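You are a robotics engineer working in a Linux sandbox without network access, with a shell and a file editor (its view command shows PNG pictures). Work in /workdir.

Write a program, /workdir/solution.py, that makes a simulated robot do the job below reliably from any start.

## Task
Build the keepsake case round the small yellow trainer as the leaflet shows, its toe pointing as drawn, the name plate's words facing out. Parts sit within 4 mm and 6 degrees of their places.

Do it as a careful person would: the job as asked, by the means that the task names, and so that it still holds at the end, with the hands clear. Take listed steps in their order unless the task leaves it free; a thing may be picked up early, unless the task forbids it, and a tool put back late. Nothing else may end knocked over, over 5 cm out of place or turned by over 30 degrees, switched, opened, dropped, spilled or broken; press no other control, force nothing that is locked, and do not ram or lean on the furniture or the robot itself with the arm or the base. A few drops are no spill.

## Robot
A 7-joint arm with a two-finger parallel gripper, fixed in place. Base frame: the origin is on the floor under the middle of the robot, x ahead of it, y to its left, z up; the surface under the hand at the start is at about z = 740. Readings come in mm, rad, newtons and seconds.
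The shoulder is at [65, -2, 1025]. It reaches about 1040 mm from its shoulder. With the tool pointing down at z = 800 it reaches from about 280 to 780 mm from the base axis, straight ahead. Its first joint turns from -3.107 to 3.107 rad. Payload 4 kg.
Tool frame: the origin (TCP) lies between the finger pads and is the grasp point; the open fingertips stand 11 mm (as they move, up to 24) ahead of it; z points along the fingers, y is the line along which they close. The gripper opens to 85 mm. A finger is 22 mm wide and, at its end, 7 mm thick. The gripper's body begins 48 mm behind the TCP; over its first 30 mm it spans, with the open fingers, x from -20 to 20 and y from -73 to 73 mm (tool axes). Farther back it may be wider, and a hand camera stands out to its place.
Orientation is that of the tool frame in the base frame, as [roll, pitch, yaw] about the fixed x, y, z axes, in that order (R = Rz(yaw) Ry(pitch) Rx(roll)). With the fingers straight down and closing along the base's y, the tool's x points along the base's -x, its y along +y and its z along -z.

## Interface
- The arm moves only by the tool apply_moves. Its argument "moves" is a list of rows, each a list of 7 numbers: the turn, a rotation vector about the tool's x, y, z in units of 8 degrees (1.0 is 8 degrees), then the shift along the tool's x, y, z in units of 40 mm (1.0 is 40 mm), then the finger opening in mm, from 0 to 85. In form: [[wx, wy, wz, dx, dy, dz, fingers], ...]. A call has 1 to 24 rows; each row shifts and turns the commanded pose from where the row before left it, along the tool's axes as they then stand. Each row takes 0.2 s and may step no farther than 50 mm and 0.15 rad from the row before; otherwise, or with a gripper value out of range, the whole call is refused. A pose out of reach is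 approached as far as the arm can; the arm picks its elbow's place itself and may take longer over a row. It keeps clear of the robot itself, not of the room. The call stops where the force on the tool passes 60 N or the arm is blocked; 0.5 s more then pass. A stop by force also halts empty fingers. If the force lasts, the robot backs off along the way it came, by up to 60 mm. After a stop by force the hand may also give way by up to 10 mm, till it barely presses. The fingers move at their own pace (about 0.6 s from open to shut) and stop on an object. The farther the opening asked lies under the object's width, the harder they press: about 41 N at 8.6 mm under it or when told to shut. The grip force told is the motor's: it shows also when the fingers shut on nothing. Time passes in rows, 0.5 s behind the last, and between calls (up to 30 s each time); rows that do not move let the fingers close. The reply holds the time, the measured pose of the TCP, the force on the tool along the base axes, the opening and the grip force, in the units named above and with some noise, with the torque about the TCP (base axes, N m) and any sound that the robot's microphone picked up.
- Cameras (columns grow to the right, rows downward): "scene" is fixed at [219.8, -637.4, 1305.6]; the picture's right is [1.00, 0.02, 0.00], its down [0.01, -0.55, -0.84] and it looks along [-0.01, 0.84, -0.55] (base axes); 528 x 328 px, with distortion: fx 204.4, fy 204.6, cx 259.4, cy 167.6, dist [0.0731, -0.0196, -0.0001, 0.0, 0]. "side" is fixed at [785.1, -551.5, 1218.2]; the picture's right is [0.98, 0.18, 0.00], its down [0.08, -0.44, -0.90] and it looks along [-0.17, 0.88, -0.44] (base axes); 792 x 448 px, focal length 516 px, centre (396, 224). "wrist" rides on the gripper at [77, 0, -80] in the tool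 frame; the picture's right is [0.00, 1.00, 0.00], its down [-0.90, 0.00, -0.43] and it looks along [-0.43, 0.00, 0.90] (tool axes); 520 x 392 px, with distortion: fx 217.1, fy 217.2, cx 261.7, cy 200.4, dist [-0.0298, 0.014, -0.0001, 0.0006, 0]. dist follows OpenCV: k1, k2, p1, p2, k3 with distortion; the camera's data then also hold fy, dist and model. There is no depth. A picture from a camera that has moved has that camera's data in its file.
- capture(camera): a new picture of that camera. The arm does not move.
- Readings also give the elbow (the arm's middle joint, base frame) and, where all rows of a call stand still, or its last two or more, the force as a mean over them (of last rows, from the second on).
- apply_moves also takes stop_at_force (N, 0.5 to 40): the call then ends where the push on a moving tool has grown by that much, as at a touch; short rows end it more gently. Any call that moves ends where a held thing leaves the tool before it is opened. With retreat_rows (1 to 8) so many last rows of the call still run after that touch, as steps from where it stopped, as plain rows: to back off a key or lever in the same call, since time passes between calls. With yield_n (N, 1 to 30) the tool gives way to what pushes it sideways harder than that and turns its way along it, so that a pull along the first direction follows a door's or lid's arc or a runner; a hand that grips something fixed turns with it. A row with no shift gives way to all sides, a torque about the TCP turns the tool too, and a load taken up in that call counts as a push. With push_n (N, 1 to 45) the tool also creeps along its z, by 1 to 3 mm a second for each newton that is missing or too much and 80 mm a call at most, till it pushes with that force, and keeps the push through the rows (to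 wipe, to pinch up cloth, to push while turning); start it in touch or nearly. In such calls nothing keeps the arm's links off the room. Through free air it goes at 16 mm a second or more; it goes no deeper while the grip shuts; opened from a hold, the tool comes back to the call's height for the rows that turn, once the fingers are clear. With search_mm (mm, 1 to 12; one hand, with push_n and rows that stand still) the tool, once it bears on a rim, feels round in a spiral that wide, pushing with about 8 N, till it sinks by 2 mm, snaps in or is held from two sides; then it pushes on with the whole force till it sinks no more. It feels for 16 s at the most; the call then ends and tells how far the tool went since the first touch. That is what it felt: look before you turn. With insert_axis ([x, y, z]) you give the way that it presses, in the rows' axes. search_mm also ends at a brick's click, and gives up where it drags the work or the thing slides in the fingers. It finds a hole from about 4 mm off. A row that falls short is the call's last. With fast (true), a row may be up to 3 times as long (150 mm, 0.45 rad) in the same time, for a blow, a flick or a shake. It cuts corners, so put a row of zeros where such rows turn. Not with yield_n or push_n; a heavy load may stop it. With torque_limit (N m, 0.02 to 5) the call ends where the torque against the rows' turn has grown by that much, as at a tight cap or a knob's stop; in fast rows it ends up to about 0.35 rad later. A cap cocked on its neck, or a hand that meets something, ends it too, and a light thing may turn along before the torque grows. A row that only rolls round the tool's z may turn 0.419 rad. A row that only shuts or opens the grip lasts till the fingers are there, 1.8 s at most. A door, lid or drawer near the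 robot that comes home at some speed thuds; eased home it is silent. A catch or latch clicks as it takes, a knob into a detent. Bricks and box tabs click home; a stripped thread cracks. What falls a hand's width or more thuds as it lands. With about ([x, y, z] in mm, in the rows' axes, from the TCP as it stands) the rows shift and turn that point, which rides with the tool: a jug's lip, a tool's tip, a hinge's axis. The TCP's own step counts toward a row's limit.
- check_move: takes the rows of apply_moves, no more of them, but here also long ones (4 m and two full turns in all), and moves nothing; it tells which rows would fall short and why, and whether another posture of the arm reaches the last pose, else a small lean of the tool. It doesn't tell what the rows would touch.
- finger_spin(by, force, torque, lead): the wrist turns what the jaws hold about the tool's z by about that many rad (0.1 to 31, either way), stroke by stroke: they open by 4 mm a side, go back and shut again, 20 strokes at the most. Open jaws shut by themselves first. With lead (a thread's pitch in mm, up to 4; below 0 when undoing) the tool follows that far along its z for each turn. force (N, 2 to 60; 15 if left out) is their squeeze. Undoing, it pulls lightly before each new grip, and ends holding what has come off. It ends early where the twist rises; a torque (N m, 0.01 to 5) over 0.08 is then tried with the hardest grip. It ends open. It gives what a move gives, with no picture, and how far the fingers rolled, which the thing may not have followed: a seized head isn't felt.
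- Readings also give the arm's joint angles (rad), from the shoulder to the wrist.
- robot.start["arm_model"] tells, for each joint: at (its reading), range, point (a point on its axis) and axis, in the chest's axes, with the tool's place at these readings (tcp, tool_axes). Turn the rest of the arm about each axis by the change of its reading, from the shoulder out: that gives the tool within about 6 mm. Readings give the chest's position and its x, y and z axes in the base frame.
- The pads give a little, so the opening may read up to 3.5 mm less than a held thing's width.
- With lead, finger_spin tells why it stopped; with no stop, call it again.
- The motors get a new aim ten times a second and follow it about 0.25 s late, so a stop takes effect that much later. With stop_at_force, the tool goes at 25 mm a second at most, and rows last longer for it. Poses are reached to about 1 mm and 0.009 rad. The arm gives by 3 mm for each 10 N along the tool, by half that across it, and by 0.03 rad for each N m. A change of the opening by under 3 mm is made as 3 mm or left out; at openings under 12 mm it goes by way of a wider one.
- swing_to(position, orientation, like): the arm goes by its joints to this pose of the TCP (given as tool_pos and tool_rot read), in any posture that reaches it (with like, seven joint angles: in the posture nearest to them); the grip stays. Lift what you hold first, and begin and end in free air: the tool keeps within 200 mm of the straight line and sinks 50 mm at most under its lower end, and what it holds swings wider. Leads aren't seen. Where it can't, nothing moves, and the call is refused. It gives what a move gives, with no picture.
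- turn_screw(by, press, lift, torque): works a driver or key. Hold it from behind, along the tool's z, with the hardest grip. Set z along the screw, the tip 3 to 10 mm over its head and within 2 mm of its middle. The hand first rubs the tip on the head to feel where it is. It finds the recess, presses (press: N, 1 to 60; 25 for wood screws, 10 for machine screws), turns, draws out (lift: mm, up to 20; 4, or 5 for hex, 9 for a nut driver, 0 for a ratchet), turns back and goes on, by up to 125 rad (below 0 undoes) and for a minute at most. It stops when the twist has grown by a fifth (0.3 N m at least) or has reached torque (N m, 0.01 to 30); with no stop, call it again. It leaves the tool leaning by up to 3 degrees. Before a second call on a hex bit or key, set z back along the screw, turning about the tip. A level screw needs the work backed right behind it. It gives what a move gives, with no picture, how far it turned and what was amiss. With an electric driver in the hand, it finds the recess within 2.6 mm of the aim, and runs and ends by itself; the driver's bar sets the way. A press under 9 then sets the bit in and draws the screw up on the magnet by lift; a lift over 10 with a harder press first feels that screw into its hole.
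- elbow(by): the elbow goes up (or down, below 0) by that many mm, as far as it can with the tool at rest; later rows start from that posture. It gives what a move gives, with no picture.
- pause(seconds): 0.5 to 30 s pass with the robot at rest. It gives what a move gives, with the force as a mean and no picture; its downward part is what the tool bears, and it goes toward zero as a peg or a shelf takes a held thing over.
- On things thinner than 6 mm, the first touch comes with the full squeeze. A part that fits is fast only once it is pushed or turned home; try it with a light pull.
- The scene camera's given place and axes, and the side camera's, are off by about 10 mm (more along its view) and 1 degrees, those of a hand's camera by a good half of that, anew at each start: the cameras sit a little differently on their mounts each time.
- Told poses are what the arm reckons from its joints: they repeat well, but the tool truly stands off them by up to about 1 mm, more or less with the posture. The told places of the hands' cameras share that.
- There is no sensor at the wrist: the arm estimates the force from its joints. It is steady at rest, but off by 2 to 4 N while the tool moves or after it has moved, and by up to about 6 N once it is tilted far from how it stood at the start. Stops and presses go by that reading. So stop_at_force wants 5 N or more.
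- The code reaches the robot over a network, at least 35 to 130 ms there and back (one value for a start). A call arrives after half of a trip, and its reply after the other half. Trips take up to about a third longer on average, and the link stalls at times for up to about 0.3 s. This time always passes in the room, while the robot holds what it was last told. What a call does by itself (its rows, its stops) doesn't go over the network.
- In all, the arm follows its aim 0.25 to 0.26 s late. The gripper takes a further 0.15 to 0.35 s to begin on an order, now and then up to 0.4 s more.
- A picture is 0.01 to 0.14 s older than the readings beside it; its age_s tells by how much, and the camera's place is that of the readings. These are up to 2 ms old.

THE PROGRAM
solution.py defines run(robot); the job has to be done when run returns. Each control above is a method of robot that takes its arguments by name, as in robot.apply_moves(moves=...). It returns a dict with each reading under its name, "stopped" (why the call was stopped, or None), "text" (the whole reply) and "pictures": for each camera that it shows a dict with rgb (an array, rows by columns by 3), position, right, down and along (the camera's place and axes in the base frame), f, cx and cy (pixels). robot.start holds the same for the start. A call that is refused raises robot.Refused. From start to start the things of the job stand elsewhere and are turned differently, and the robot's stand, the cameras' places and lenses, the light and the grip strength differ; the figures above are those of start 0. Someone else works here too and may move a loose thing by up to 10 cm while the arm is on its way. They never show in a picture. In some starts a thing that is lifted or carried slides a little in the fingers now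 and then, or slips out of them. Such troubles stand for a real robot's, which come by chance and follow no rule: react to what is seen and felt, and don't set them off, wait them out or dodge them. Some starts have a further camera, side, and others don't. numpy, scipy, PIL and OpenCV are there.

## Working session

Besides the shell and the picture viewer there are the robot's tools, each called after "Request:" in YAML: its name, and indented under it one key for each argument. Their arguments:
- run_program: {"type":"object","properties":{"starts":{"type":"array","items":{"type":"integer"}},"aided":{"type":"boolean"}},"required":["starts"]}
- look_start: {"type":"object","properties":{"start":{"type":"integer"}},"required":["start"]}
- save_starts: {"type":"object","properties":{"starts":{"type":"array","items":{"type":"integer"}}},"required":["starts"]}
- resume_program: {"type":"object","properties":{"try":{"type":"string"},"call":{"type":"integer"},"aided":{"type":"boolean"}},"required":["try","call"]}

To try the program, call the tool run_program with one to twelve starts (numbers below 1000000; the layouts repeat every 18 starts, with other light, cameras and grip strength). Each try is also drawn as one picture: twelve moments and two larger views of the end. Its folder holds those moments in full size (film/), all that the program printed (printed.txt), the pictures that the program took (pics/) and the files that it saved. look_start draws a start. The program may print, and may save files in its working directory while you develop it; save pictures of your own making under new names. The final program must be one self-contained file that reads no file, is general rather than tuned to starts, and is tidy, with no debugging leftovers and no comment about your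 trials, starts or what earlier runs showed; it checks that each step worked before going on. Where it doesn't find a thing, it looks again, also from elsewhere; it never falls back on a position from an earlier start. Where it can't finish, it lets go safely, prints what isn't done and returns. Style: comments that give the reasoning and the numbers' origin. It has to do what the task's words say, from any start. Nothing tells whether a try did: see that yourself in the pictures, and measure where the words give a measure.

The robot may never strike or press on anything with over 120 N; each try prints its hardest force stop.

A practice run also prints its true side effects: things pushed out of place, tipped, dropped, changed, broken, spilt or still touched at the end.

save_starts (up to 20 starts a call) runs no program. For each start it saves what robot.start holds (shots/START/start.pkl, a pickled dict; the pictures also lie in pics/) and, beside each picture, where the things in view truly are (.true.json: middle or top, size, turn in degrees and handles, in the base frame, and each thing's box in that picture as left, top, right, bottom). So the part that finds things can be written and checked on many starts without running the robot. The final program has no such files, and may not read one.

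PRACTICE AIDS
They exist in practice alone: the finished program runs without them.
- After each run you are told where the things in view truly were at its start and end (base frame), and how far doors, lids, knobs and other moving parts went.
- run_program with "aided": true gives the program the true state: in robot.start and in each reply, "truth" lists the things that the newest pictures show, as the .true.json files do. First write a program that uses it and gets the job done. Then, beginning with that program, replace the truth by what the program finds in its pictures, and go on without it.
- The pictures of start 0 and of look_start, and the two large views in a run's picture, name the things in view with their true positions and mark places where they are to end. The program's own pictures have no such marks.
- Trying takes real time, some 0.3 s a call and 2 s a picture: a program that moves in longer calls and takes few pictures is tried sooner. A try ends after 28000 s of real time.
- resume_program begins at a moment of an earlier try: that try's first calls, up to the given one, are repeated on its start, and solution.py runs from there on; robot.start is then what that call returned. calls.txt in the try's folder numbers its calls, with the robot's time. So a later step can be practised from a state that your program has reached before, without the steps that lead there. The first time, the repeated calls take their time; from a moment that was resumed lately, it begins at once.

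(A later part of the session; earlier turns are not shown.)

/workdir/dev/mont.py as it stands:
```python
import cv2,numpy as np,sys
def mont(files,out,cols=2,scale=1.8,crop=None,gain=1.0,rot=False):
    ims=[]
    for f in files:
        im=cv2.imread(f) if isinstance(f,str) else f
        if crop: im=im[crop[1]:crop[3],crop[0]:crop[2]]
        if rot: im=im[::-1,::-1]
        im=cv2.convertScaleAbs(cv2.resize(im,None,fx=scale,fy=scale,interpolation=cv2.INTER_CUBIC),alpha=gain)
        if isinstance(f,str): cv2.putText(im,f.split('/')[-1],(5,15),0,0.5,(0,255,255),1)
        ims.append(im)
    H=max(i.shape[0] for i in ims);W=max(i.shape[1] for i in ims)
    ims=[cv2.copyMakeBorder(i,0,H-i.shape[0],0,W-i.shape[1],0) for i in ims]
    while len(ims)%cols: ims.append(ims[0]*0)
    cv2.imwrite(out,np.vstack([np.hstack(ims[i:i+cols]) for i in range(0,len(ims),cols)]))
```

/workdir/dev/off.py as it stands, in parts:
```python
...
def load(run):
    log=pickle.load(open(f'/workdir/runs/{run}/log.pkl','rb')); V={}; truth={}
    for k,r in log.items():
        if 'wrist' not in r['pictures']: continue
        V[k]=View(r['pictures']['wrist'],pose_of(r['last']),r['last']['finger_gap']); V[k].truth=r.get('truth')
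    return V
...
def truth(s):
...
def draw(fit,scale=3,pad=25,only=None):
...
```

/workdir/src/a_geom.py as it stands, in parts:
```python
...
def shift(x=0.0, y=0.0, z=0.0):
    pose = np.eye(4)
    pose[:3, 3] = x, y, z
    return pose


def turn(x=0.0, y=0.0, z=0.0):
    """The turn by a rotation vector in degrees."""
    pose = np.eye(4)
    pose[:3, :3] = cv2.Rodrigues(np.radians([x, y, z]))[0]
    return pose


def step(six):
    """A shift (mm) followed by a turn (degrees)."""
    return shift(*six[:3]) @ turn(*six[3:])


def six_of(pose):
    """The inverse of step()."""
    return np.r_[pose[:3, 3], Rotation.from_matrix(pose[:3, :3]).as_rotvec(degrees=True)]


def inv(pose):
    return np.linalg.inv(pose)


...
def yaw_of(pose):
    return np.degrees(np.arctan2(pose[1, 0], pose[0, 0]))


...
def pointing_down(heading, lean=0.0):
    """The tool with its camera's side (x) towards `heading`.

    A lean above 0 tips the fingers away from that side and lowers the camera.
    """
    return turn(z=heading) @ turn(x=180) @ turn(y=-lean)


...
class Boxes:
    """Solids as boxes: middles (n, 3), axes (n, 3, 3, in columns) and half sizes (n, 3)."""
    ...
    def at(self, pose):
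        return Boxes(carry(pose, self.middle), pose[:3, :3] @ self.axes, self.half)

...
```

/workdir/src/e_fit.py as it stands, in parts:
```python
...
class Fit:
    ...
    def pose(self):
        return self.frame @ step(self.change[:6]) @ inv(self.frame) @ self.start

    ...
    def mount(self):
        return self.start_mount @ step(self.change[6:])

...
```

```bash
cd /workdir && cat > /tmp/t.py <<'E'
exec(open('/workdir/dev/off.py').read())
Ms=pickle.load(open('dev/Ms.pkl','rb')); out={}
for s in (2,5,8,9,11,13):
    V=load(f'009_start{s}'); T=truth(s); M,P=Ms[s]
    oth=WALL.solids.at(T['wall'])+TRAINER.solids.at(T['shoe'])+POST.solids.at(T['posts'][0])+POST.solids.at(T['posts'][1])
    if s==2:
        for k,v in V.items(): print(k,(v.tool[:3,3]-P[:3,3]).round(),round(yaw_of(v.tool)),end='; ')
        print()
    for keys in (('cal','survey'),('cal','rack'),('cal','board'),('',)):
        vs=[v for k,v in V.items() if k.startswith(keys)]
        f=Fit(BASE.edges,BASE.solids,P,oth,vs,M,P,(10,10,0,0,0,3),mount_spread=(6,6,6,.7,.7,.7),reaches=(4,3,2,1.5,1.5))
        C=inv(vs[0].tool)@vs[0].told
        print(s,keys,'mount in tool',six_of(C@f.mount@inv(C)),'base err',six_of(inv(T['base'])@f.pose)[[0,1,5]],'sup %.2f'%f.support,f.doubt[6:])
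    out[s]=(f.mount,f.pose)
    for k,v in V.items():
        g=Fit(BASE.edges,BASE.solids,f.pose,oth,[v],f.mount,f.pose,(2,2,1,0,0,1))
        if s in(2,9) and g.hits.sum()>60: print('      ',k,g.change[[0,1,2,5]],'%.2f'%g.support,g.hits.sum())
pickle.dump(out,open('dev/Ms2.pkl','wb'))
E
python /tmp/t.py
```

```text
survey70 [-444.   34.  370.] 70; survey45 [-298.  -59.  370.] 45; survey20 [-205. -205.  370.] 20; survey-5 [-182. -377.  370.] -5; cal0 [  8.  -6. 260.] -103; cal1 [  8.  -6. 151.] -103; cal2 [  8.  -6. 150.] -12; cal3 [  8.  -6. 150.] 77; cal4 [  8.  -6. 150.] 168; cal5 [  8.  -6. 260.] 77; rack0 [-166.  157.  249.] 41; rack1 [-172.  165.  199.] 131; rack2 [-147.  134.  180.] -49; rack3 [-212.  209.  159.] 41; rack4 [-166.  157.  159.] 41; rack5 [-173.   59.  159.] 41; board0 [-174.   58.  221.] 41; board1 [ 109. -241.  154.] -1; board2 [  69. -278.  153.] -136; board3 [  70. -278.  220.] -136; lid0 [ 234. -319.  207.] 1; 
2 ('cal', 'survey') mount in tool [ -1.16  -0.29 -12.17   0.26  -0.16   0.15] base err [ 0.39 -0.61 -0.23] sup 0.97 [0.07 0.1  0.06 0.02 0.01 0.01]
2 ('cal', 'rack') mount in tool [ -1.1   -0.31 -11.9    0.27  -0.2    0.15] base err [ 0.42 -0.64 -0.21] sup 0.97 [0.11 0.13 0.06 0.02 0.02 0.02]
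2 ('cal', 'board') mount in tool [ -0.83  -0.49 -12.08   0.21  -0.28   0.15] base err [ 0.37 -0.65 -0.22] sup 0.97 [0.1  0.15 0.05 0.03 0.02 0.02]
2 ('',) mount in tool [ -1.13  -0.36 -12.03   0.25  -0.18   0.15] base err [ 0.36 -0.69 -0.21] sup 0.96 [0.06 0.08 0.04 0.01 0.01 0.01]
       survey70 [-0.21  0.22  0.01  0.02] 0.96 204
       survey45 [-0.    0.21 -0.13 -0.09] 0.95 201
       survey20 [ 0.35  0.27 -0.57 -0.09] 0.98 207
       survey-5 [-0.1  -0.17 -0.53  0.  ] 0.97 206
       cal0 [-0.06 -0.09 -0.74 -0.09] 0.99 209
       cal1 [ 0.13  0.2  -0.18 -0.02] 0.99 206
       cal2 [ 0.22  0.14 -0.16 -0.01] 0.98 204
       cal3 [ 0.06  0.06  0.19 -0.02] 1.00 201
       cal4 [0.04 0.22 0.25 0.02] 0.97 197
       cal5 [-0.28  0.03 -0.3  -0.05] 0.98 208
       rack0 [-0.01  0.12  0.11 -0.05] 0.98 208
       rack1 [-0.03  0.15  0.26 -0.02] 0.99 98
       rack3 [ 0.1  -0.01  0.05  0.  ] 0.99 80
       rack4 [ 0.06 -0.27  0.26 -0.01] 0.99 136
       rack5 [ 0.52  0.12  0.56 -0.  ] 0.98 136
       board0 [0.2  0.16 0.44 0.03] 0.99 147
       board1 [ 0.66  0.77 -0.78 -0.06] 0.97 107
       board2 [-0.47 -0.57 -0.02 -0.3 ] 0.96 78
       board3 [-0.6  -0.58 -0.23 -0.15] 0.99 95
5 ('cal', 'survey') mount in tool [-1.09  0.45 -0.9  -0.09 -0.06 -0.23] base err [ 0.13 -2.39  0.29] sup 0.96 [0.08 0.11 0.06 0.02 0.01 0.02]
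5 ('cal', 'rack') mount in tool [-1.05  0.43 -0.88 -0.09 -0.08 -0.32] base err [ 0.07 -2.36  0.39] sup 0.97 [0.09 0.14 0.06 0.03 0.02 0.01]
5 ('cal', 'board') mount in tool [-1.34  0.64 -0.96 -0.04  0.02 -0.29] base err [ 0.15 -2.38  0.36] sup 0.97 [0.09 0.15 0.05 0.03 0.01 0.01]
5 ('',) mount in tool [-1.17  0.57 -0.79 -0.06 -0.04 -0.28] base err [ 0.12 -2.37  0.35] sup 0.97 [0.06 0.09 0.04 0.02 0.01 0.01]
8 ('cal', 'survey') mount in tool [-1.14  0.82 -2.   -0.06  0.27 -0.38] base err [0.73 1.25 0.25] sup 0.98 [0.07 0.09 0.06 0.02 0.01 0.01]
8 ('cal', 'rack') mount in tool [-1.03  1.22 -1.85  0.06  0.22 -0.36] base err [0.74 1.2  0.25] sup 0.98 [0.09 0.1  0.05 0.02 0.02 0.01]
8 ('cal', 'board') mount in tool [-0.93  0.87 -1.75 -0.03  0.2  -0.36] base err [0.72 1.2  0.25] sup 0.98 [0.09 0.13 0.05 0.03 0.01 0.02]
8 ('',) mount in tool [-1.11  0.84 -1.68 -0.04  0.26 -0.38] base err [0.73 1.2  0.26] sup 0.98 [0.06 0.08 0.04 0.01 0.01 0.01]
9 ('cal', 'survey') mount in tool [-4.1  -2.29  1.27 -0.03  0.22 -0.57] base err [-0.84 -1.29 -0.04] sup 0.97 [0.08 0.11 0.06 0.02 0.01 0.02]
9 ('cal', 'rack') mount in tool [-3.94 -2.22  1.32  0.    0.16 -0.58] base err [-0.84 -1.21 -0.01] sup 0.96 [0.1  0.11 0.05 0.02 0.02 0.02]
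9 ('cal', 'board') mount in tool [-3.92 -2.49  1.29 -0.08  0.15 -0.57] base err [-0.86 -1.29 -0.05] sup 0.95 [0.09 0.12 0.06 0.02 0.02 0.02]
9 ('',) mount in tool [-4.   -2.4   1.49 -0.06  0.17 -0.57] base err [-0.82 -1.23 -0.03] sup 0.96 [0.06 0.08 0.04 0.01 0.01 0.01]
       survey70 [-0.08  0.28 -0.02  0.01] 0.98 124
       survey45 [ 0.06 -0.2  -0.08  0.06] 0.98 198
       survey20 [ 0.21 -0.45 -0.78 -0.01] 0.97 206
       survey-5 [-0.21 -0.18 -0.39 -0.07] 0.99 136
       cal0 [-0.02 -0.17 -0.66 -0.08] 0.95 202
       cal1 [ 0.17  0.08 -0.13 -0.03] 0.96 201
       cal2 [-0.07 -0.26 -0.35 -0.03] 0.94 200
       cal3 [ 0.11 -0.07 -0.39  0.01] 0.99 206
       cal4 [-0.19  0.11 -0.24  0.01] 0.98 208
       cal5 [-0.16  0.01 -0.71  0.01] 0.99 210
       rack0 [ 0.    0.45 -0.57 -0.01] 1.00 212
       rack1 [ 0.24  0.61 -0.56 -0.09] 1.00 201
       rack2 [-0.12  0.09 -0.19  0.12] 0.94 68
       rack3 [ 0.63  1.42 -0.8  -0.21] 0.92 94
       rack4 [ 0.17  0.65 -0.2  -0.06] 0.93 157
       rack5 [ 0.27  0.03 -0.27  0.01] 0.98 139
       board0 [-0.48  0.4   0.6  -0.03] 1.00 146
       board1 [-0.    1.97  1.56 -0.01] 0.98 62
       board2 [ 0.57  0.2   0.47 -0.39] 0.94 63
       board3 [-0.1   0.18 -0.24 -0.14] 0.95 143
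11 ('cal', 'survey') mount in tool [ 1.83 -2.61 -0.28  0.32  0.31  0.1 ] base err [ 1.72 -0.42 -0.13] sup 0.97 [0.1  0.12 0.06 0.02 0.02 0.02]
11 ('cal', 'rack') mount in tool [ 2.15 -2.45 -0.23  0.37  0.21  0.09] base err [ 1.72 -0.46 -0.11] sup 0.96 [0.09 0.11 0.06 0.02 0.02 0.02]
11 ('cal', 'board') mount in tool [ 2.1  -2.53 -0.21  0.34  0.23  0.11] base err [ 1.74 -0.4  -0.13] sup 0.97 [0.09 0.12 0.05 0.02 0.01 0.01]
11 ('',) mount in tool [ 2.   -2.52 -0.14  0.35  0.25  0.09] base err [ 1.7  -0.41 -0.12] sup 0.96 [0.06 0.08 0.04 0.01 0.01 0.01]
13 ('cal', 'survey') mount in tool [-6.8   5.4   7.16  0.15 -0.23 -0.29] base err [0.71 1.32 0.02] sup 0.96 [0.07 0.1  0.06 0.02 0.01 0.01]
13 ('cal', 'rack') mount in tool [-7.06  5.42  7.1   0.15 -0.15 -0.25] base err [ 0.69  1.31 -0.  ] sup 0.96 [0.12 0.11 0.05 0.02 0.02 0.01]
13 ('cal', 'board') mount in tool [-7.38  5.53  7.28  0.2  -0.05 -0.24] base err [ 0.72  1.32 -0.01] sup 0.96 [0.09 0.12 0.05 0.02 0.02 0.01]
13 ('',) mount in tool [-7.01  5.45  7.23  0.16 -0.17 -0.26] base err [0.65 1.33 0.01] sup 0.96 [0.06 0.08 0.04 0.01 0.01 0.01]
```

```bash
cd /workdir && cat > /tmp/t.py <<'E'
exec(open('/workdir/dev/off.py').read())
Ms=pickle.load(open('dev/Ms2.pkl','rb')); ims=[]
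for s in (2,5,8,9,11,13):
    V=load(f'009_start{s}'); T=truth(s); M,P=Ms[s]; print('==',s)
    things=dict(wall=(WALL,T['wall']),rack=(RACK,T['rack']),board=(BOARD,T['board']),p0=(POST,T['posts'][0]),p1=(POST,T['posts'][1]),plate=(PLATE,T['plate']),shoe=(TRAINER,T['shoe']),lid=(LID,T['lid']),s0=(SHORT_PANE,T['shorts'][0]),s1=(SHORT_PANE,T['shorts'][1]),long=(LONG_PANE,T['long']))
    R={}
    for n,(sh,p) in things.items():
        oth=Boxes()
        for k,(a,b) in things.items():
            if k!=n and not a.glass: oth=oth+a.solids.at(R.get(k,b))
        keys=('rack',) if n in('wall','rack','s0','s1','long') else ('board','lid')
        vs=[v for k,v in V.items() if k.startswith(keys)]
        fr=p; sp=(2,2,.5,0,0,1)
        if sh.glass: fr=p@shift(z=-100); sp=(2,1,.3,1.5,0,.5)
        if n=='lid': sp=(3,3,4,2,2,1)
        f=Fit(sh.edges,sh.solids,p,oth,vs,M,fr,sp,hunt=2); R[n]=f.pose
        ref=R['rack'] if n in('s0','s1','long') else R['board'] if n in('p0','p1','plate','shoe') else p
        if n=='rack': print('   wall in rack',six_of(inv(R['rack'])@R['wall']))
        print('  ',n,six_of(inv(ref)@f.pose),'sup %.2f'%f.support,len(f.hits))
        if s==9 and n in('wall','s0','p0','plate','shoe','lid'): ims+=draw(f,scale=2 if n in('wall','lid') else 3,pad=12)[{'wall':4,'s0':1,'p0':1,'plate':1,'shoe':0,'lid':-1}[n]:][:1]
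mont(ims,'/tmp/a.png',cols=3,scale=1)
E
python /tmp/t.py
```

```text
== 2
   wall [ 1.23  0.51  0.45  0.    0.   -0.51] sup 0.85 1221
   wall in rack [  0.23  70.25 118.55   0.     0.    -0.05]
   rack [ 0.43  0.27 -0.1   0.    0.   -0.47] sup 1.00 276
   board [ 2.1  -0.43  0.04  0.    0.   -0.47] sup 0.99 132
   p0 [-105.66  -74.84  118.64    0.      0.      0.85] sup 0.89 400
   p1 [-45.58 -74.74 118.8    0.     0.    -0.5 ] sup 0.80 336
   plate [ -75.37 -127.93   30.37    0.      0.     -0.31] sup 0.85 224
   shoe [-75.16  56.08   0.26   0.     0.    90.42] sup 0.75 265
   lid [ 0.92 -0.52  0.04 -0.1   0.48  0.13] sup 0.88 244
   s0 [-69.89 -66.03  99.78  -2.32  -0.01  -0.03] sup 0.77 473
   s1 [ 70.23 -65.97 100.03  -2.08  -0.01  -0.05] sup 0.67 416
   long [ 0.15  4.22 99.62 -2.53 -0.01 -0.03] sup 0.69 414
== 5
   wall [ 1.51  0.64  0.36  0.    0.   -0.45] sup 0.86 1279
   wall in rack [  0.18  70.2  118.85   0.     0.    -0.05]
   rack [ 0.83  0.44 -0.49  0.    0.   -0.41] sup 1.00 279
   board [ 0.3   1.14 -0.14  0.    0.   -0.21] sup 0.96 196
   p0 [-105.38  -74.88  118.61    0.      0.      0.11] sup 0.88 544
   p1 [-45.22 -74.97 118.59   0.     0.     0.4 ] sup 0.87 502
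   plate [ -75.19 -127.91   30.16    0.      0.     -0.26] sup 0.84 255
   shoe [-75.28  56.1    0.32   0.     0.    89.81] sup 0.82 491
   lid [-0.51  1.71 -0.57 -3.34  2.55  0.14] sup 0.78 533
   s0 [-69.94 -65.99 100.14  -2.28  -0.01  -0.02] sup 0.74 497
   s1 [ 70.12 -65.93 100.32  -2.05  -0.01   0.14] sup 0.72 441
   long [  0.11   4.17 100.27  -2.4   -0.01  -0.02] sup 0.68 425
== 8
   wall [ 0.66  1.08  0.64  0.    0.   -0.28] sup 0.88 1312
   wall in rack [  0.21  70.06 119.09   0.     0.    -0.03]
   rack [ 0.14  1.02 -0.45  0.    0.   -0.25] sup 1.00 278
   board [-1.2   0.12 -0.16  0.    0.    0.13] sup 0.98 168
   p0 [-105.13  -74.99  119.09    0.      0.      0.56] sup 0.91 413
   p1 [-45.3  -75.01 119.24   0.     0.     0.03] sup 0.88 334
   plate [ -75.1  -127.99   30.84    0.      0.     -0.14] sup 0.83 266
   shoe [-75.31  56.16  -0.05   0.     0.    89.97] sup 0.79 328
   lid [-0.73  0.3  -0.94  0.21 -0.03  0.4 ] sup 0.80 264
   s0 [-69.62 -65.83 100.21  -2.43  -0.01   0.1 ] sup 0.77 495
   s1 [ 70.25 -65.88 100.32  -2.2   -0.    -0.17] sup 0.79 424
   long [  0.18   4.02 100.24  -2.31  -0.01  -0.02] sup 0.75 420
== 9
   wall [ 0.26  1.83  0.56  0.    0.   -0.11] sup 0.93 1296
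   wall in rack [  0.13  70.   119.08   0.     0.    -0.  ]
   rack [-0.    1.83 -0.51  0.    0.   -0.11] sup 1.00 278
   board [-2.    1.48 -0.57  0.    0.    0.49] sup 0.99 195
   p0 [-105.23  -74.94  119.08    0.      0.      0.21] sup 0.92 584
   p1 [-45.14 -74.91 119.15   0.     0.     0.17] sup 0.92 521
   plate [ -75.1  -128.16   30.37    0.      0.     -0.06] sup 0.84 241
   shoe [-75.19  56.32   0.32   0.     0.    89.97] sup 0.86 413
   lid [-0.57  1.22 -0.45  0.1   0.15  0.12] sup 0.88 383
   s0 [-69.69 -65.99 100.36  -2.26  -0.    -0.06] sup 0.82 486
   s1 [ 70.17 -65.99 100.47  -2.11  -0.    -0.13] sup 0.78 425
   long [  0.25   3.94 100.2   -2.24  -0.    -0.  ] sup 0.80 426
== 11
   wall [ 2.45 -0.43  0.47  0.    0.    0.08] sup 0.91 1342
   wall in rack [  0.13  70.08 118.94   0.     0.    -0.03]
   rack [ 2.46 -0.51 -0.47  0.    0.    0.11] sup 1.00 281
   board [ 0.04  1.32 -0.37  0.    0.    0.29] sup 1.00 195
   p0 [-105.27  -75.11  118.85    0.      0.      0.54] sup 0.91 593
   p1 [-45.14 -74.96 119.     0.     0.     0.01] sup 0.92 530
   plate [ -75.18 -128.19   30.41    0.      0.     -0.33] sup 0.94 232
   shoe [-75.12  56.12   0.38   0.     0.    90.06] sup 0.84 420
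   lid [-2.49 -0.83 -0.56 -0.68 -3.73  0.39] sup 0.89 361
   s0 [-69.83 -65.99 100.41  -2.3    0.    -0.03] sup 0.77 491
   s1 [ 70.16 -66.   100.35  -2.06   0.    -0.03] sup 0.71 440
   long [  0.18   3.86 100.29  -2.15   0.    -0.03] sup 0.68 423
== 13
   wall [ 1.44 -0.76  1.01  0.    0.   -0.01] sup 0.89 1214
   wall in rack [  0.21  69.92 119.02   0.     0.    -0.  ]
   rack [ 1.22 -0.69 -0.01  0.    0.   -0.01] sup 1.00 258
   board [ 1.03  1.18 -0.05  0.    0.    0.19] sup 0.97 179
   p0 [-105.07  -75.13  118.76    0.      0.      0.24] sup 0.88 593
   p1 [-44.98 -75.22 118.71   0.     0.     0.03] sup 0.91 556
   plate [ -74.98 -128.31   30.12    0.      0.     -0.03] sup 0.91 240
   shoe [-75.01  56.27   0.29   0.     0.    90.07] sup 0.80 426
   lid [ 0.86  3.3   0.19 -3.39  1.25  0.08] sup 0.79 328
   s0 [-69.88 -66.48  99.61  -1.63  -0.     0.05] sup 0.68 509
   s1 [ 70.09 -66.44  99.55  -1.98  -0.     0.  ] sup 0.72 436
   long [ 0.12  3.78 99.97 -2.34 -0.    0.04] sup 0.70 430
```

View /tmp/a.png

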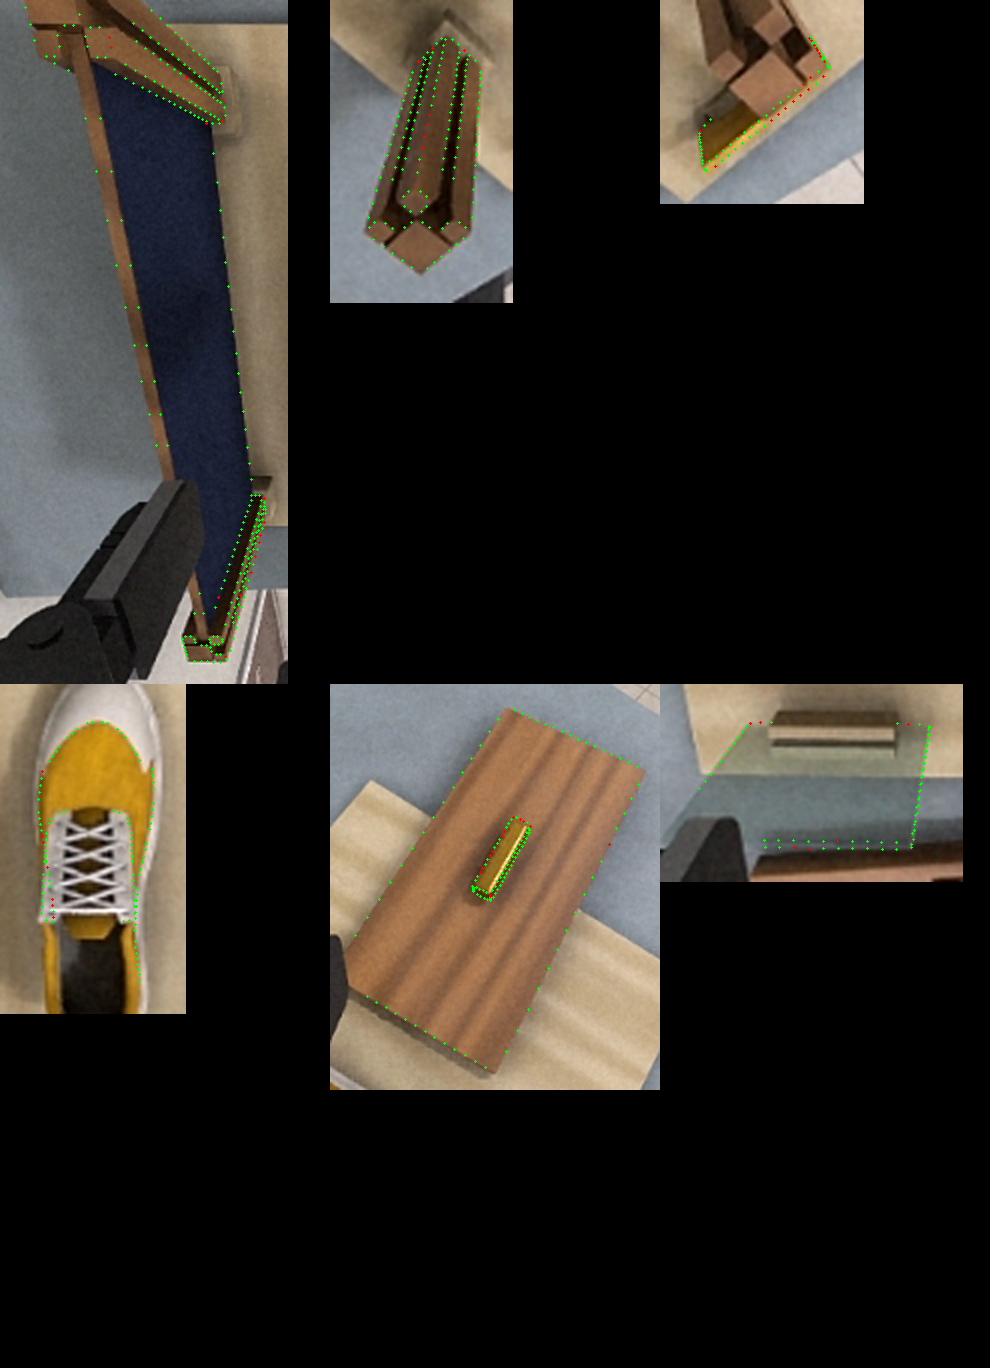

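```bash
cd /workdir && cat > /tmp/t.py <<'E'
exec(open('/workdir/dev/off.py').read())
V=load('011_start1')
ims=[V[k].rgb[:,:,::-1].copy() for k in 'wall_hover post1_hover post2_hover shoe_hover short1_hover short1_grip long_hover plate_hover lid_hover'.split()]
mont(ims,'/tmp/a.png',cols=3,scale=1.25,gain=1.2)
E
python /tmp/t.py
```

```text
(no output)
```

View /tmp/a.png

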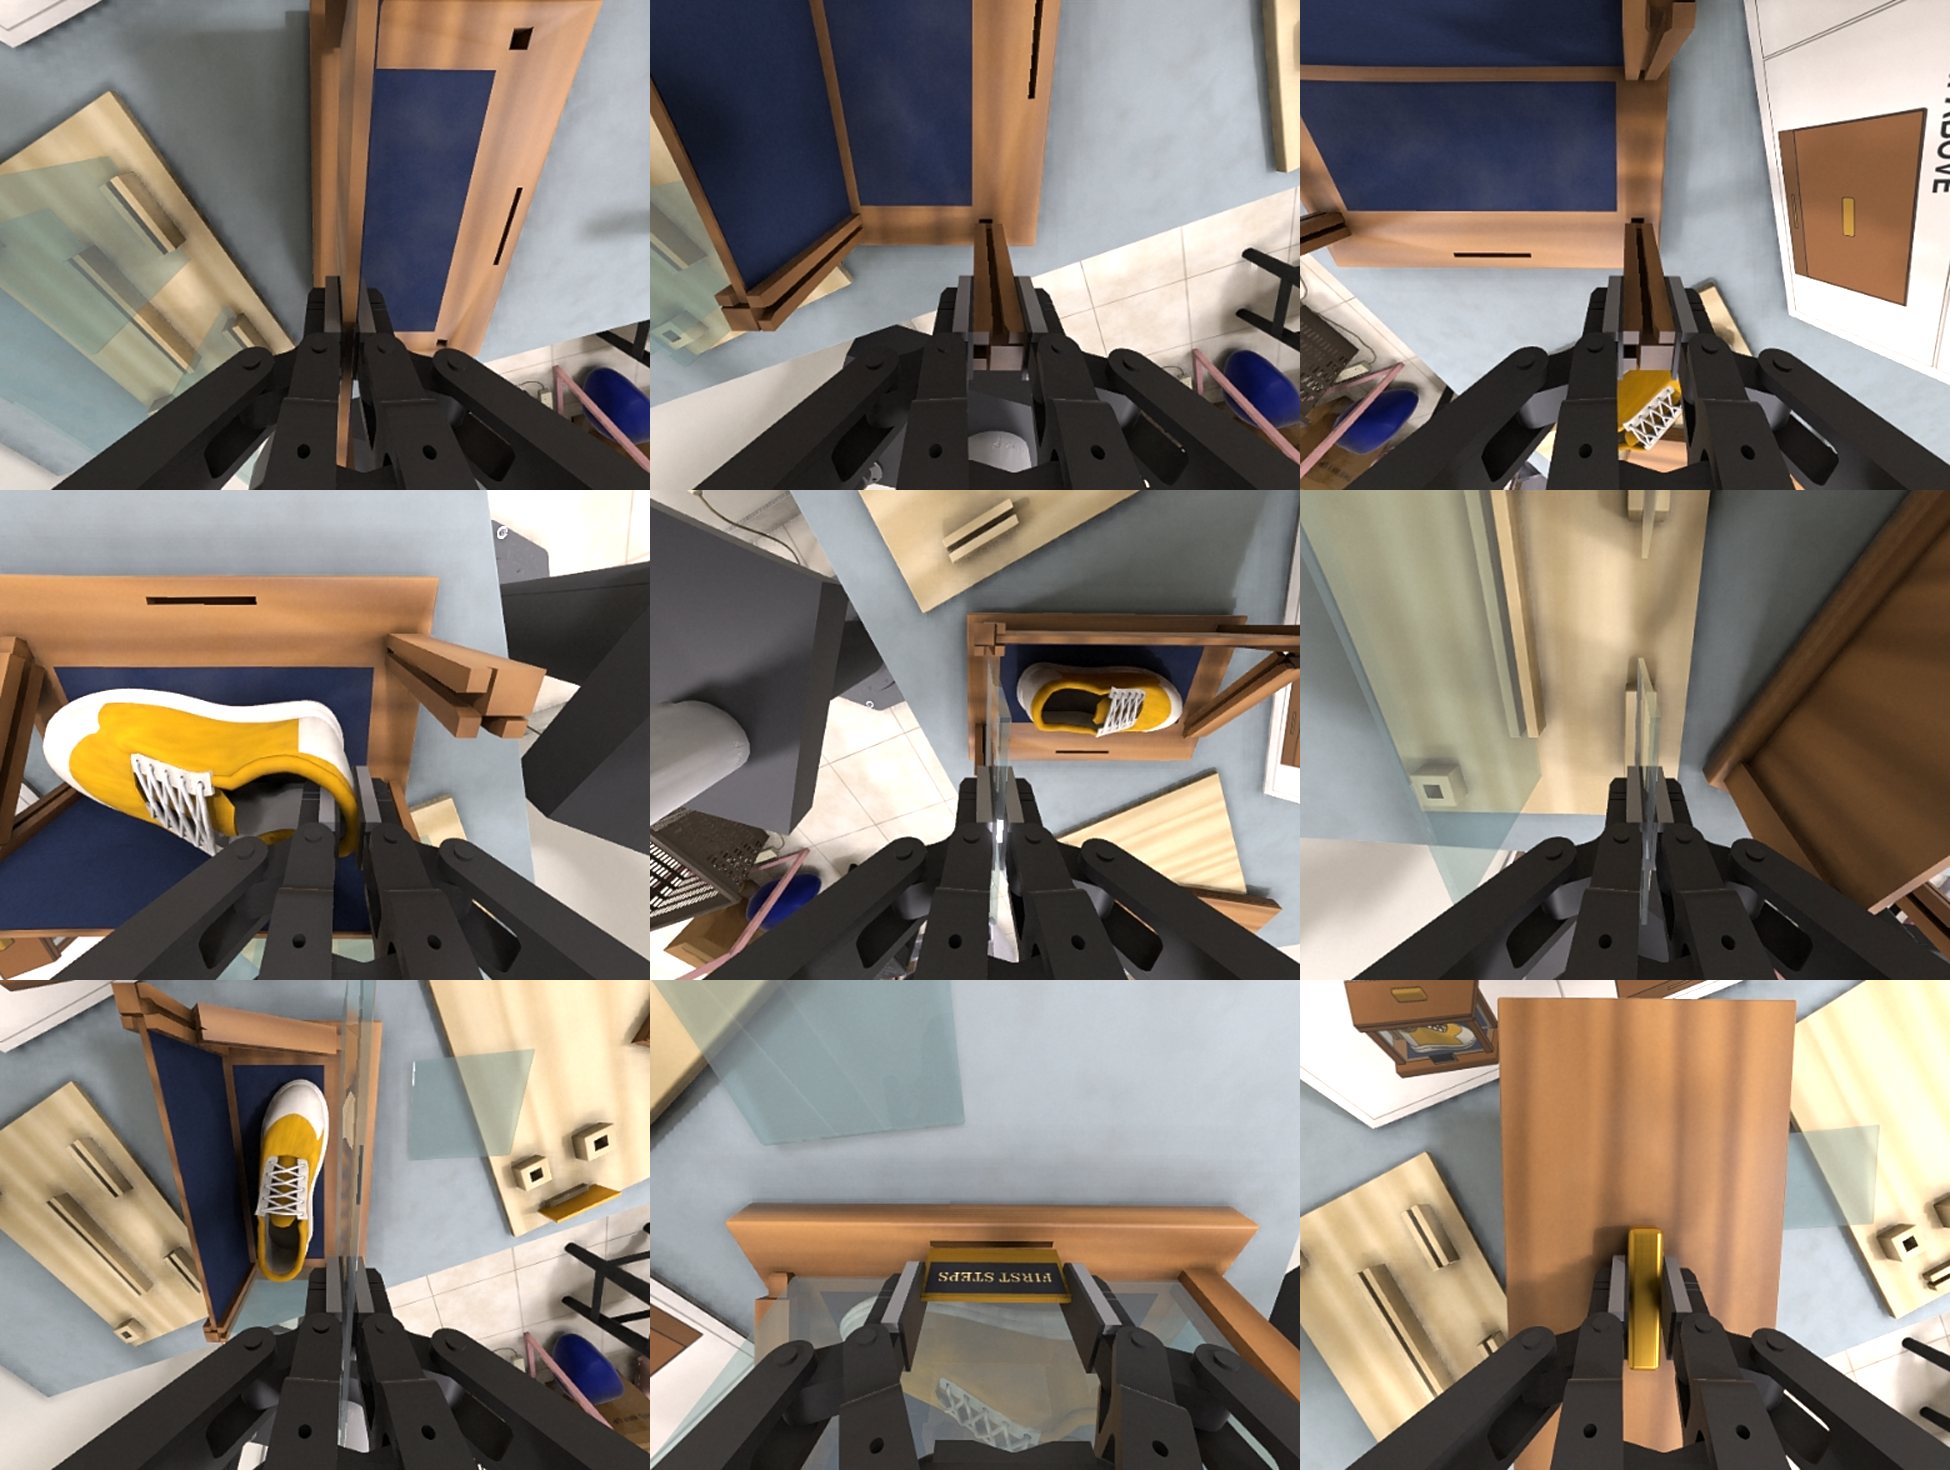

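```bash
cd /workdir && cat > /tmp/t.py <<'E'
exec(open('/workdir/dev/off.py').read())
V=load('011_start1'); m=pickle.load(open('dev/m1.pkl','rb')); M=step(np.r_[m[:3],np.degrees(m[3:])])
ims=[]
for n,sh,G in (('shoe',TRAINER,shift(-77,0,68)@pointing_down(-90)),('post1',POST,shift(z=-10)@pointing_down(0)),('post2',POST,shift(z=-10)@pointing_down(0)),('wall',WALL,shift(z=-12)@pointing_down(0)),('short1',SHORT_PANE,shift(z=-12)@pointing_down(0)),('plate',PLATE,shift(z=5)@pointing_down(-90,10)),('lid',LID,shift(z=6)@pointing_down(0,-20))):
    for k in ('grip','hover','in'):
        v=V[n+'_'+k]; P=v.tool@inv(G)
        if n=='shoe':
            f=Fit(sh.edges,sh.solids,P,Boxes(),[v],M,v.tool,(2,1,2,5,2,5),hunt=2.5); f=Fit(sh.edges,sh.solids,f.pose,Boxes(),[v],M,v.tool,(3,2,3,3,3,3))
        else: f=Fit(sh.edges,sh.solids,P,Boxes(),[v],M,v.tool,(2,1,2,.1,2,.1),hunt=1)
        print(n,k,six_of(inv(v.tool)@f.pose@G),'sup %.2f %d'%(f.support,len(f.hits)),f.doubt[:6])
        if k=='hover': ims+=draw(f,scale=2 if n in('shoe','lid','wall') else 3,pad=12)
case=shift(444.55,227.61,760)@turn(z=21.88)
for k in V:
    if k.endswith(('hover','out')):
        f=Fit(BASE.edges,BASE.solids,case,WALL.solids.at(case@shift(0,50,102)),[V[k]],M,case,(2,2,.5,0,0,1)); print(k,f.change[[0,1,2,5]],'%.2f'%f.support,end=' | ')
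v=V['shoe_out']; f=Fit(TRAINER.edges,TRAINER.solids,case@shift(z=1),Boxes(),[v],M,case,(4,4,.5,0,0,4),hunt=2.5); print('\nshoe out',f.change[:6],f.support)
mont(ims,'/tmp/a.png',cols=4,scale=0.8)
E
python /tmp/t.py
```

```text
shoe grip [-1.18  1.77 -0.36  3.8   1.89  2.56] sup 0.73 91 [0.39 0.17 0.47 0.2  0.2  0.19]
shoe hover [-1.41  0.62 -0.38  3.16  2.04  2.5 ] sup 0.74 92 [0.37 0.18 0.4  0.17 0.19 0.19]
shoe in [-1.62  1.09 -0.06  3.14  2.15  2.42] sup 0.74 91 [0.36 0.18 0.4  0.17 0.19 0.17]
post1 grip [ 0.73  0.46 -1.24  0.17  0.06  0.02] sup 0.97 106 [0.46 0.08 0.46 0.07 0.24 0.1 ]
post1 hover [ 0.6   1.27 -1.79  0.13 -0.07  0.04] sup 0.94 105 [0.47 0.08 0.48 0.07 0.24 0.1 ]
post1 in [ 0.18  1.19 -1.44  0.12 -0.2   0.03] sup 0.93 103 [0.49 0.08 0.49 0.07 0.23 0.1 ]
post2 grip [ 1.59  0.11 -1.62  0.18 -0.19  0.03] sup 0.93 107 [0.43 0.08 0.44 0.07 0.22 0.1 ]
post2 hover [-1.24  0.16 -1.57  0.1  -0.    0.02] sup 0.98 100 [0.45 0.08 0.47 0.07 0.23 0.1 ]
post2 in [-1.17 -0.14 -1.86  0.21 -0.18  0.02] sup 0.93 100 [0.45 0.1  0.46 0.08 0.23 0.1 ]
wall grip [ 0.1   1.51 -1.    0.12 -2.09  0.01] sup 0.85 65 [0.57 0.13 1.16 0.07 0.37 0.06]
wall hover [-1.27  1.49 -0.13  0.02  1.06  0.01] sup 0.73 64 [0.65 0.12 1.03 0.07 0.42 0.06]
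wall in [ 0.54  1.67 -0.58  0.04  0.29  0.07] sup 0.78 59 [0.87 0.12 1.07 0.07 0.51 0.06]
short1 grip [ 0.67  1.25 -0.98  0.06  0.27  0.05] sup 0.92 64 [0.46 0.15 1.33 0.07 0.25 0.08]
short1 hover [-0.8   0.48  0.12  0.05  0.25  0.07] sup 0.80 61 [0.46 0.15 1.36 0.07 0.24 0.08]
short1 in [-0.4   0.45 -0.87  0.04  0.91  0.01] sup 0.40 62 [0.69 0.16 1.43 0.08 1.04 0.09]
plate grip [ 0.39 -1.55 -0.79 -0.03  0.49  0.05] sup 0.82 66 [0.54 0.21 0.59 0.1  0.49 0.09]
plate hover [ 1.32 -0.59 -0.82 -0.01  0.44  0.01] sup 0.95 59 [0.46 0.15 0.51 0.1  0.46 0.09]
plate in [ 0.09  0.66  2.21 -0.01  2.83  0.01] sup 0.68 66 [0.64 0.22 0.68 0.1  0.53 0.09]
lid grip [ 0.71 -0.31 -1.07 -0.06 -0.93  0.08] sup 0.77 69 [0.19 0.1  0.25 0.08 0.15 0.07]
lid hover [-0.78 -0.47 -3.55 -0.04 -0.57  0.1 ] sup 0.61 74 [0.22 0.09 0.32 0.08 0.18 0.07]
lid in [-1.27  0.09  1.37 -0.02  0.89  0.08] sup 0.71 69 [0.23 0.1  0.22 0.08 0.16 0.07]
wall_hover [-0.11  0.04  0.97  0.07] 0.81 | wall_out [ 0.03 -0.14  1.25 -0.1 ] 0.97 | post1_hover [ 0.56 -0.54  0.27 -0.04] 0.95 | post1_out [ 0.48 -0.57  0.02 -0.07] 0.89 | post2_hover [ 0.32 -0.31  0.56 -0.03] 0.89 | post2_out [ 0.49 -0.12  0.72 -0.03] 0.85 | shoe_hover [ 0.7  -0.6  -0.05  0.  ] 0.72 | shoe_out [ 0.38 -0.61 -0.05 -0.05] 0.80 | short1_hover [ 0.2  -0.38  0.53 -0.01] 0.83 | short1_out [ 0.12 -0.24  0.42 -0.26] 0.78 | short2_hover [ 0.29 -0.11  0.46 -0.27] 0.74 | short2_out [ 0.29  0.26  0.89 -0.04] 0.76 | long_hover [ 0.36 -0.54  0.24  0.01] 0.80 | long_out [ 0.55 -0.32  0.43 -0.19] 0.77 | plate_hover [-0.01 -0.03  0.24  0.42] 0.59 | plate_out [ 0.52  0.52  0.29 -0.06] 0.56 | lid_hover [ 0.   -2.29 -0.04  1.53] 0.13 | lid_out [-0.    1.52  0.03  1.83] 0.16 | 
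shoe out [ 4.84 -8.   -0.22  0.    0.   -5.45] 0.82
```

View /tmp/a.png

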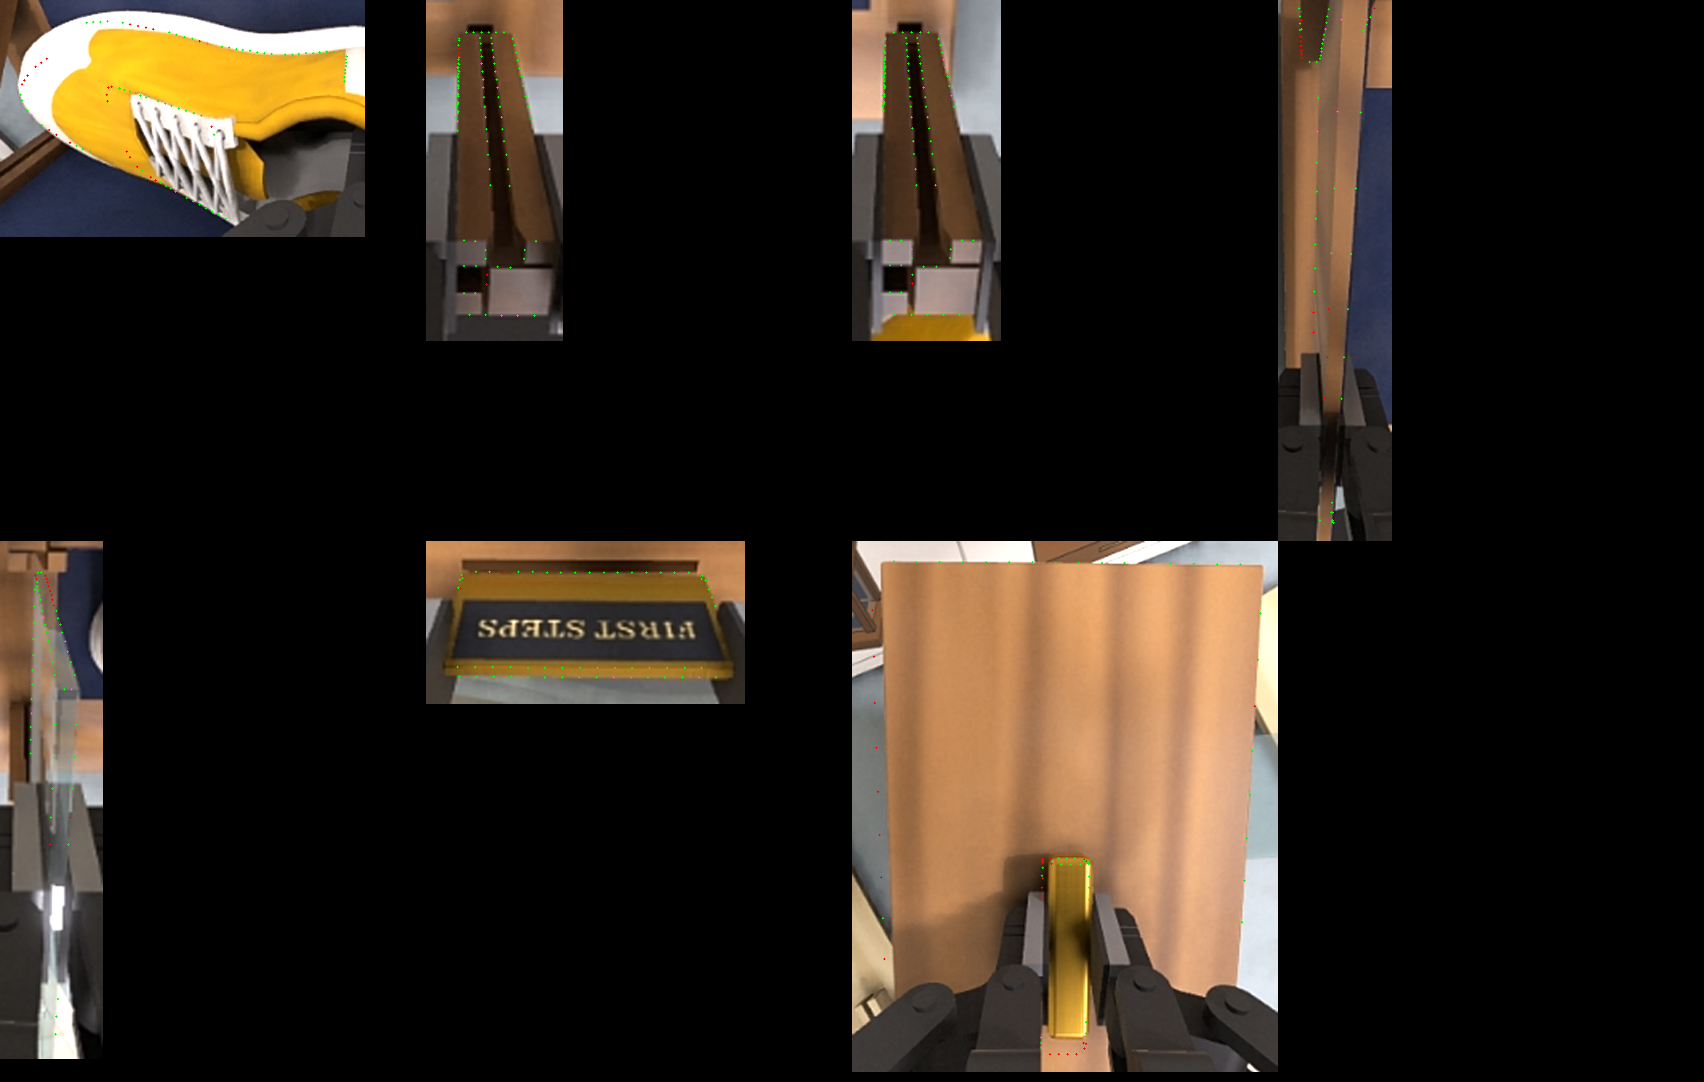

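```bash
cd /workdir && cat > /tmp/t.py <<'E'
exec(open('/workdir/dev/off.py').read())
for run in ('011_start1','009_start5'):
  V=load(run); C0=None
  for k,v in list(V.items())[:21]:
    C=inv(v.tool)@v.told; C0=C if C0 is None else C0
    print(k,round(yaw_of(v.tool)),C[:3,3],six_of(inv(C0)@C)[3:])
V=load('011_start1')
a,b=V['post2_grip'].rgb,V['post2_hover'].rgb
mont([x[170:330,220:320,::-1].copy() for x in (V['post1_grip'].rgb,V['post1_hover'].rgb,a,b)],'/tmp/a.png',cols=4,scale=3.5,gain=1.5)
E
python /tmp/t.py; cat runs/011_start1/pics/$(ls runs/011_start1/pics | grep wrist.json | sed -n 3p)
```

```text
wall_pre 49 [ 76.85   1.48 -79.66] [ 0. -0.  0.]
wall_grip 49 [ 76.87   1.49 -79.6 ] [-0.05 -0.09 -0.04]
wall_hover 22 [ 77.69   1.31 -79.73] [-0.07  0.03  0.01]
wall_in 22 [ 77.67   1.37 -79.74] [-0.05  0.06  0.03]
wall_out 22 [ 77.67   1.07 -79.78] [-0.13  0.05  0.04]
post1_pre -37 [ 77.98   0.11 -79.86] [ 0.04  0.1  -0.03]
post1_grip -37 [ 78.32   0.19 -79.8 ] [-0.03  0.19  0.01]
post1_hover 22 [ 77.63   1.43 -79.85] [-0.02  0.03  0.01]
post1_in 22 [ 77.66   1.33 -79.6 ] [-0.12  0.01 -0.04]
post1_out 22 [ 77.61   1.03 -79.35] [-0.1   0.06 -0.02]
post2_pre -37 [ 78.22   0.21 -79.8 ] [-0.    0.1   0.01]
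post2_grip -37 [ 78.38  -0.07 -79.7 ] [0.02 0.15 0.05]
post2_hover 112 [ 75.36   0.28 -79.75] [ 0.14  0.04 -0.05]
post2_in 112 [ 75.52   0.28 -79.83] [ 0.04 -0.06 -0.05]
post2_out 112 [ 75.72   0.83 -79.68] [-0.03 -0.09 -0.06]
shoe_pre -37 [ 78.34   0.34 -80.16] [ 0.05  0.1  -0.04]
shoe_grip -37 [ 78.6    0.23 -79.5 ] [-0.05  0.12 -0.03]
shoe_hover -68 [ 78.18  -0.74 -79.46] [ 0.09  0.13 -0.  ]
shoe_in -68 [ 78.06  -0.29 -79.51] [ 0.13  0.1  -0.03]
shoe_out -68 [ 78.14  -0.65 -79.71] [0.12 0.16 0.01]
short1_pre 49 [ 76.86   1.4  -79.7 ] [-0.07  0.06 -0.01]
survey70 70 [ 78.05  -0.23 -78.73] [-0. -0.  0.]
survey45 45 [ 77.82  -0.98 -79.31] [ 0.02 -0.01 -0.05]
survey20 20 [ 77.34  -0.95 -79.41] [ 0.01 -0.05  0.07]
survey-5 -5 [ 77.24  -1.2  -79.94] [-0.01 -0.1   0.  ]
cal0 -95 [ 75.64  -0.14 -79.57] [-0.1  -0.16 -0.1 ]
cal1 -96 [ 75.42  -0.37 -79.85] [-0.1  -0.14 -0.11]
cal2 -5 [ 77.06  -1.23 -79.86] [ 0.06 -0.19 -0.06]
cal3 84 [ 78.46   0.17 -79.64] [-0.05  0.01 -0.03]
cal4 175 [ 76.8    1.08 -79.3 ] [-0.11 -0.   -0.02]
cal5 85 [ 78.41   0.04 -79.54] [-0.03  0.03 -0.  ]
rack0 50 [ 78.17  -0.29 -79.5 ] [ 0.05 -0.1  -0.01]
rack1 140 [ 77.78   1.11 -79.56] [-0.09  0.02  0.04]
rack2 -40 [ 76.13  -1.02 -80.  ] [-0.03 -0.22 -0.03]
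rack3 50 [ 78.07  -0.5  -79.94] [ 0.02 -0.05  0.02]
rack4 50 [ 77.97  -0.47 -79.66] [ 0.07 -0.1   0.02]
rack5 50 [ 78.14  -0.61 -79.8 ] [ 0.08 -0.07 -0.05]
board0 48 [ 77.98  -0.8  -79.76] [ 0.12 -0.05  0.01]
board1 3 [ 77.31  -1.44 -79.95] [ 0.04 -0.17 -0.13]
board2 -132 [ 76.22   0.67 -79.6 ] [-0.15 -0.1  -0.01]
board3 -132 [ 75.22   0.48 -80.05] [-0.07 -0.11 -0.04]
lid0 3 [ 76.81  -1.36 -79.31] [ 0.02 -0.04 -0.05]
{"position": [280.1, 503.6, 934.7], "right": [0.7536, -0.6574, -0.0019], "down": [-0.5924, -0.6802, 0.4318], "along": [-0.2851, -0.3243, -0.9019], "f": 217.1, "cx": 261.7, "cy": 200.4, "fy": 217.2, "dist": [-0.0298, 0.014, -0.0001, 0.0006, 0], "model": "radial", "age_s": 0.017}
```

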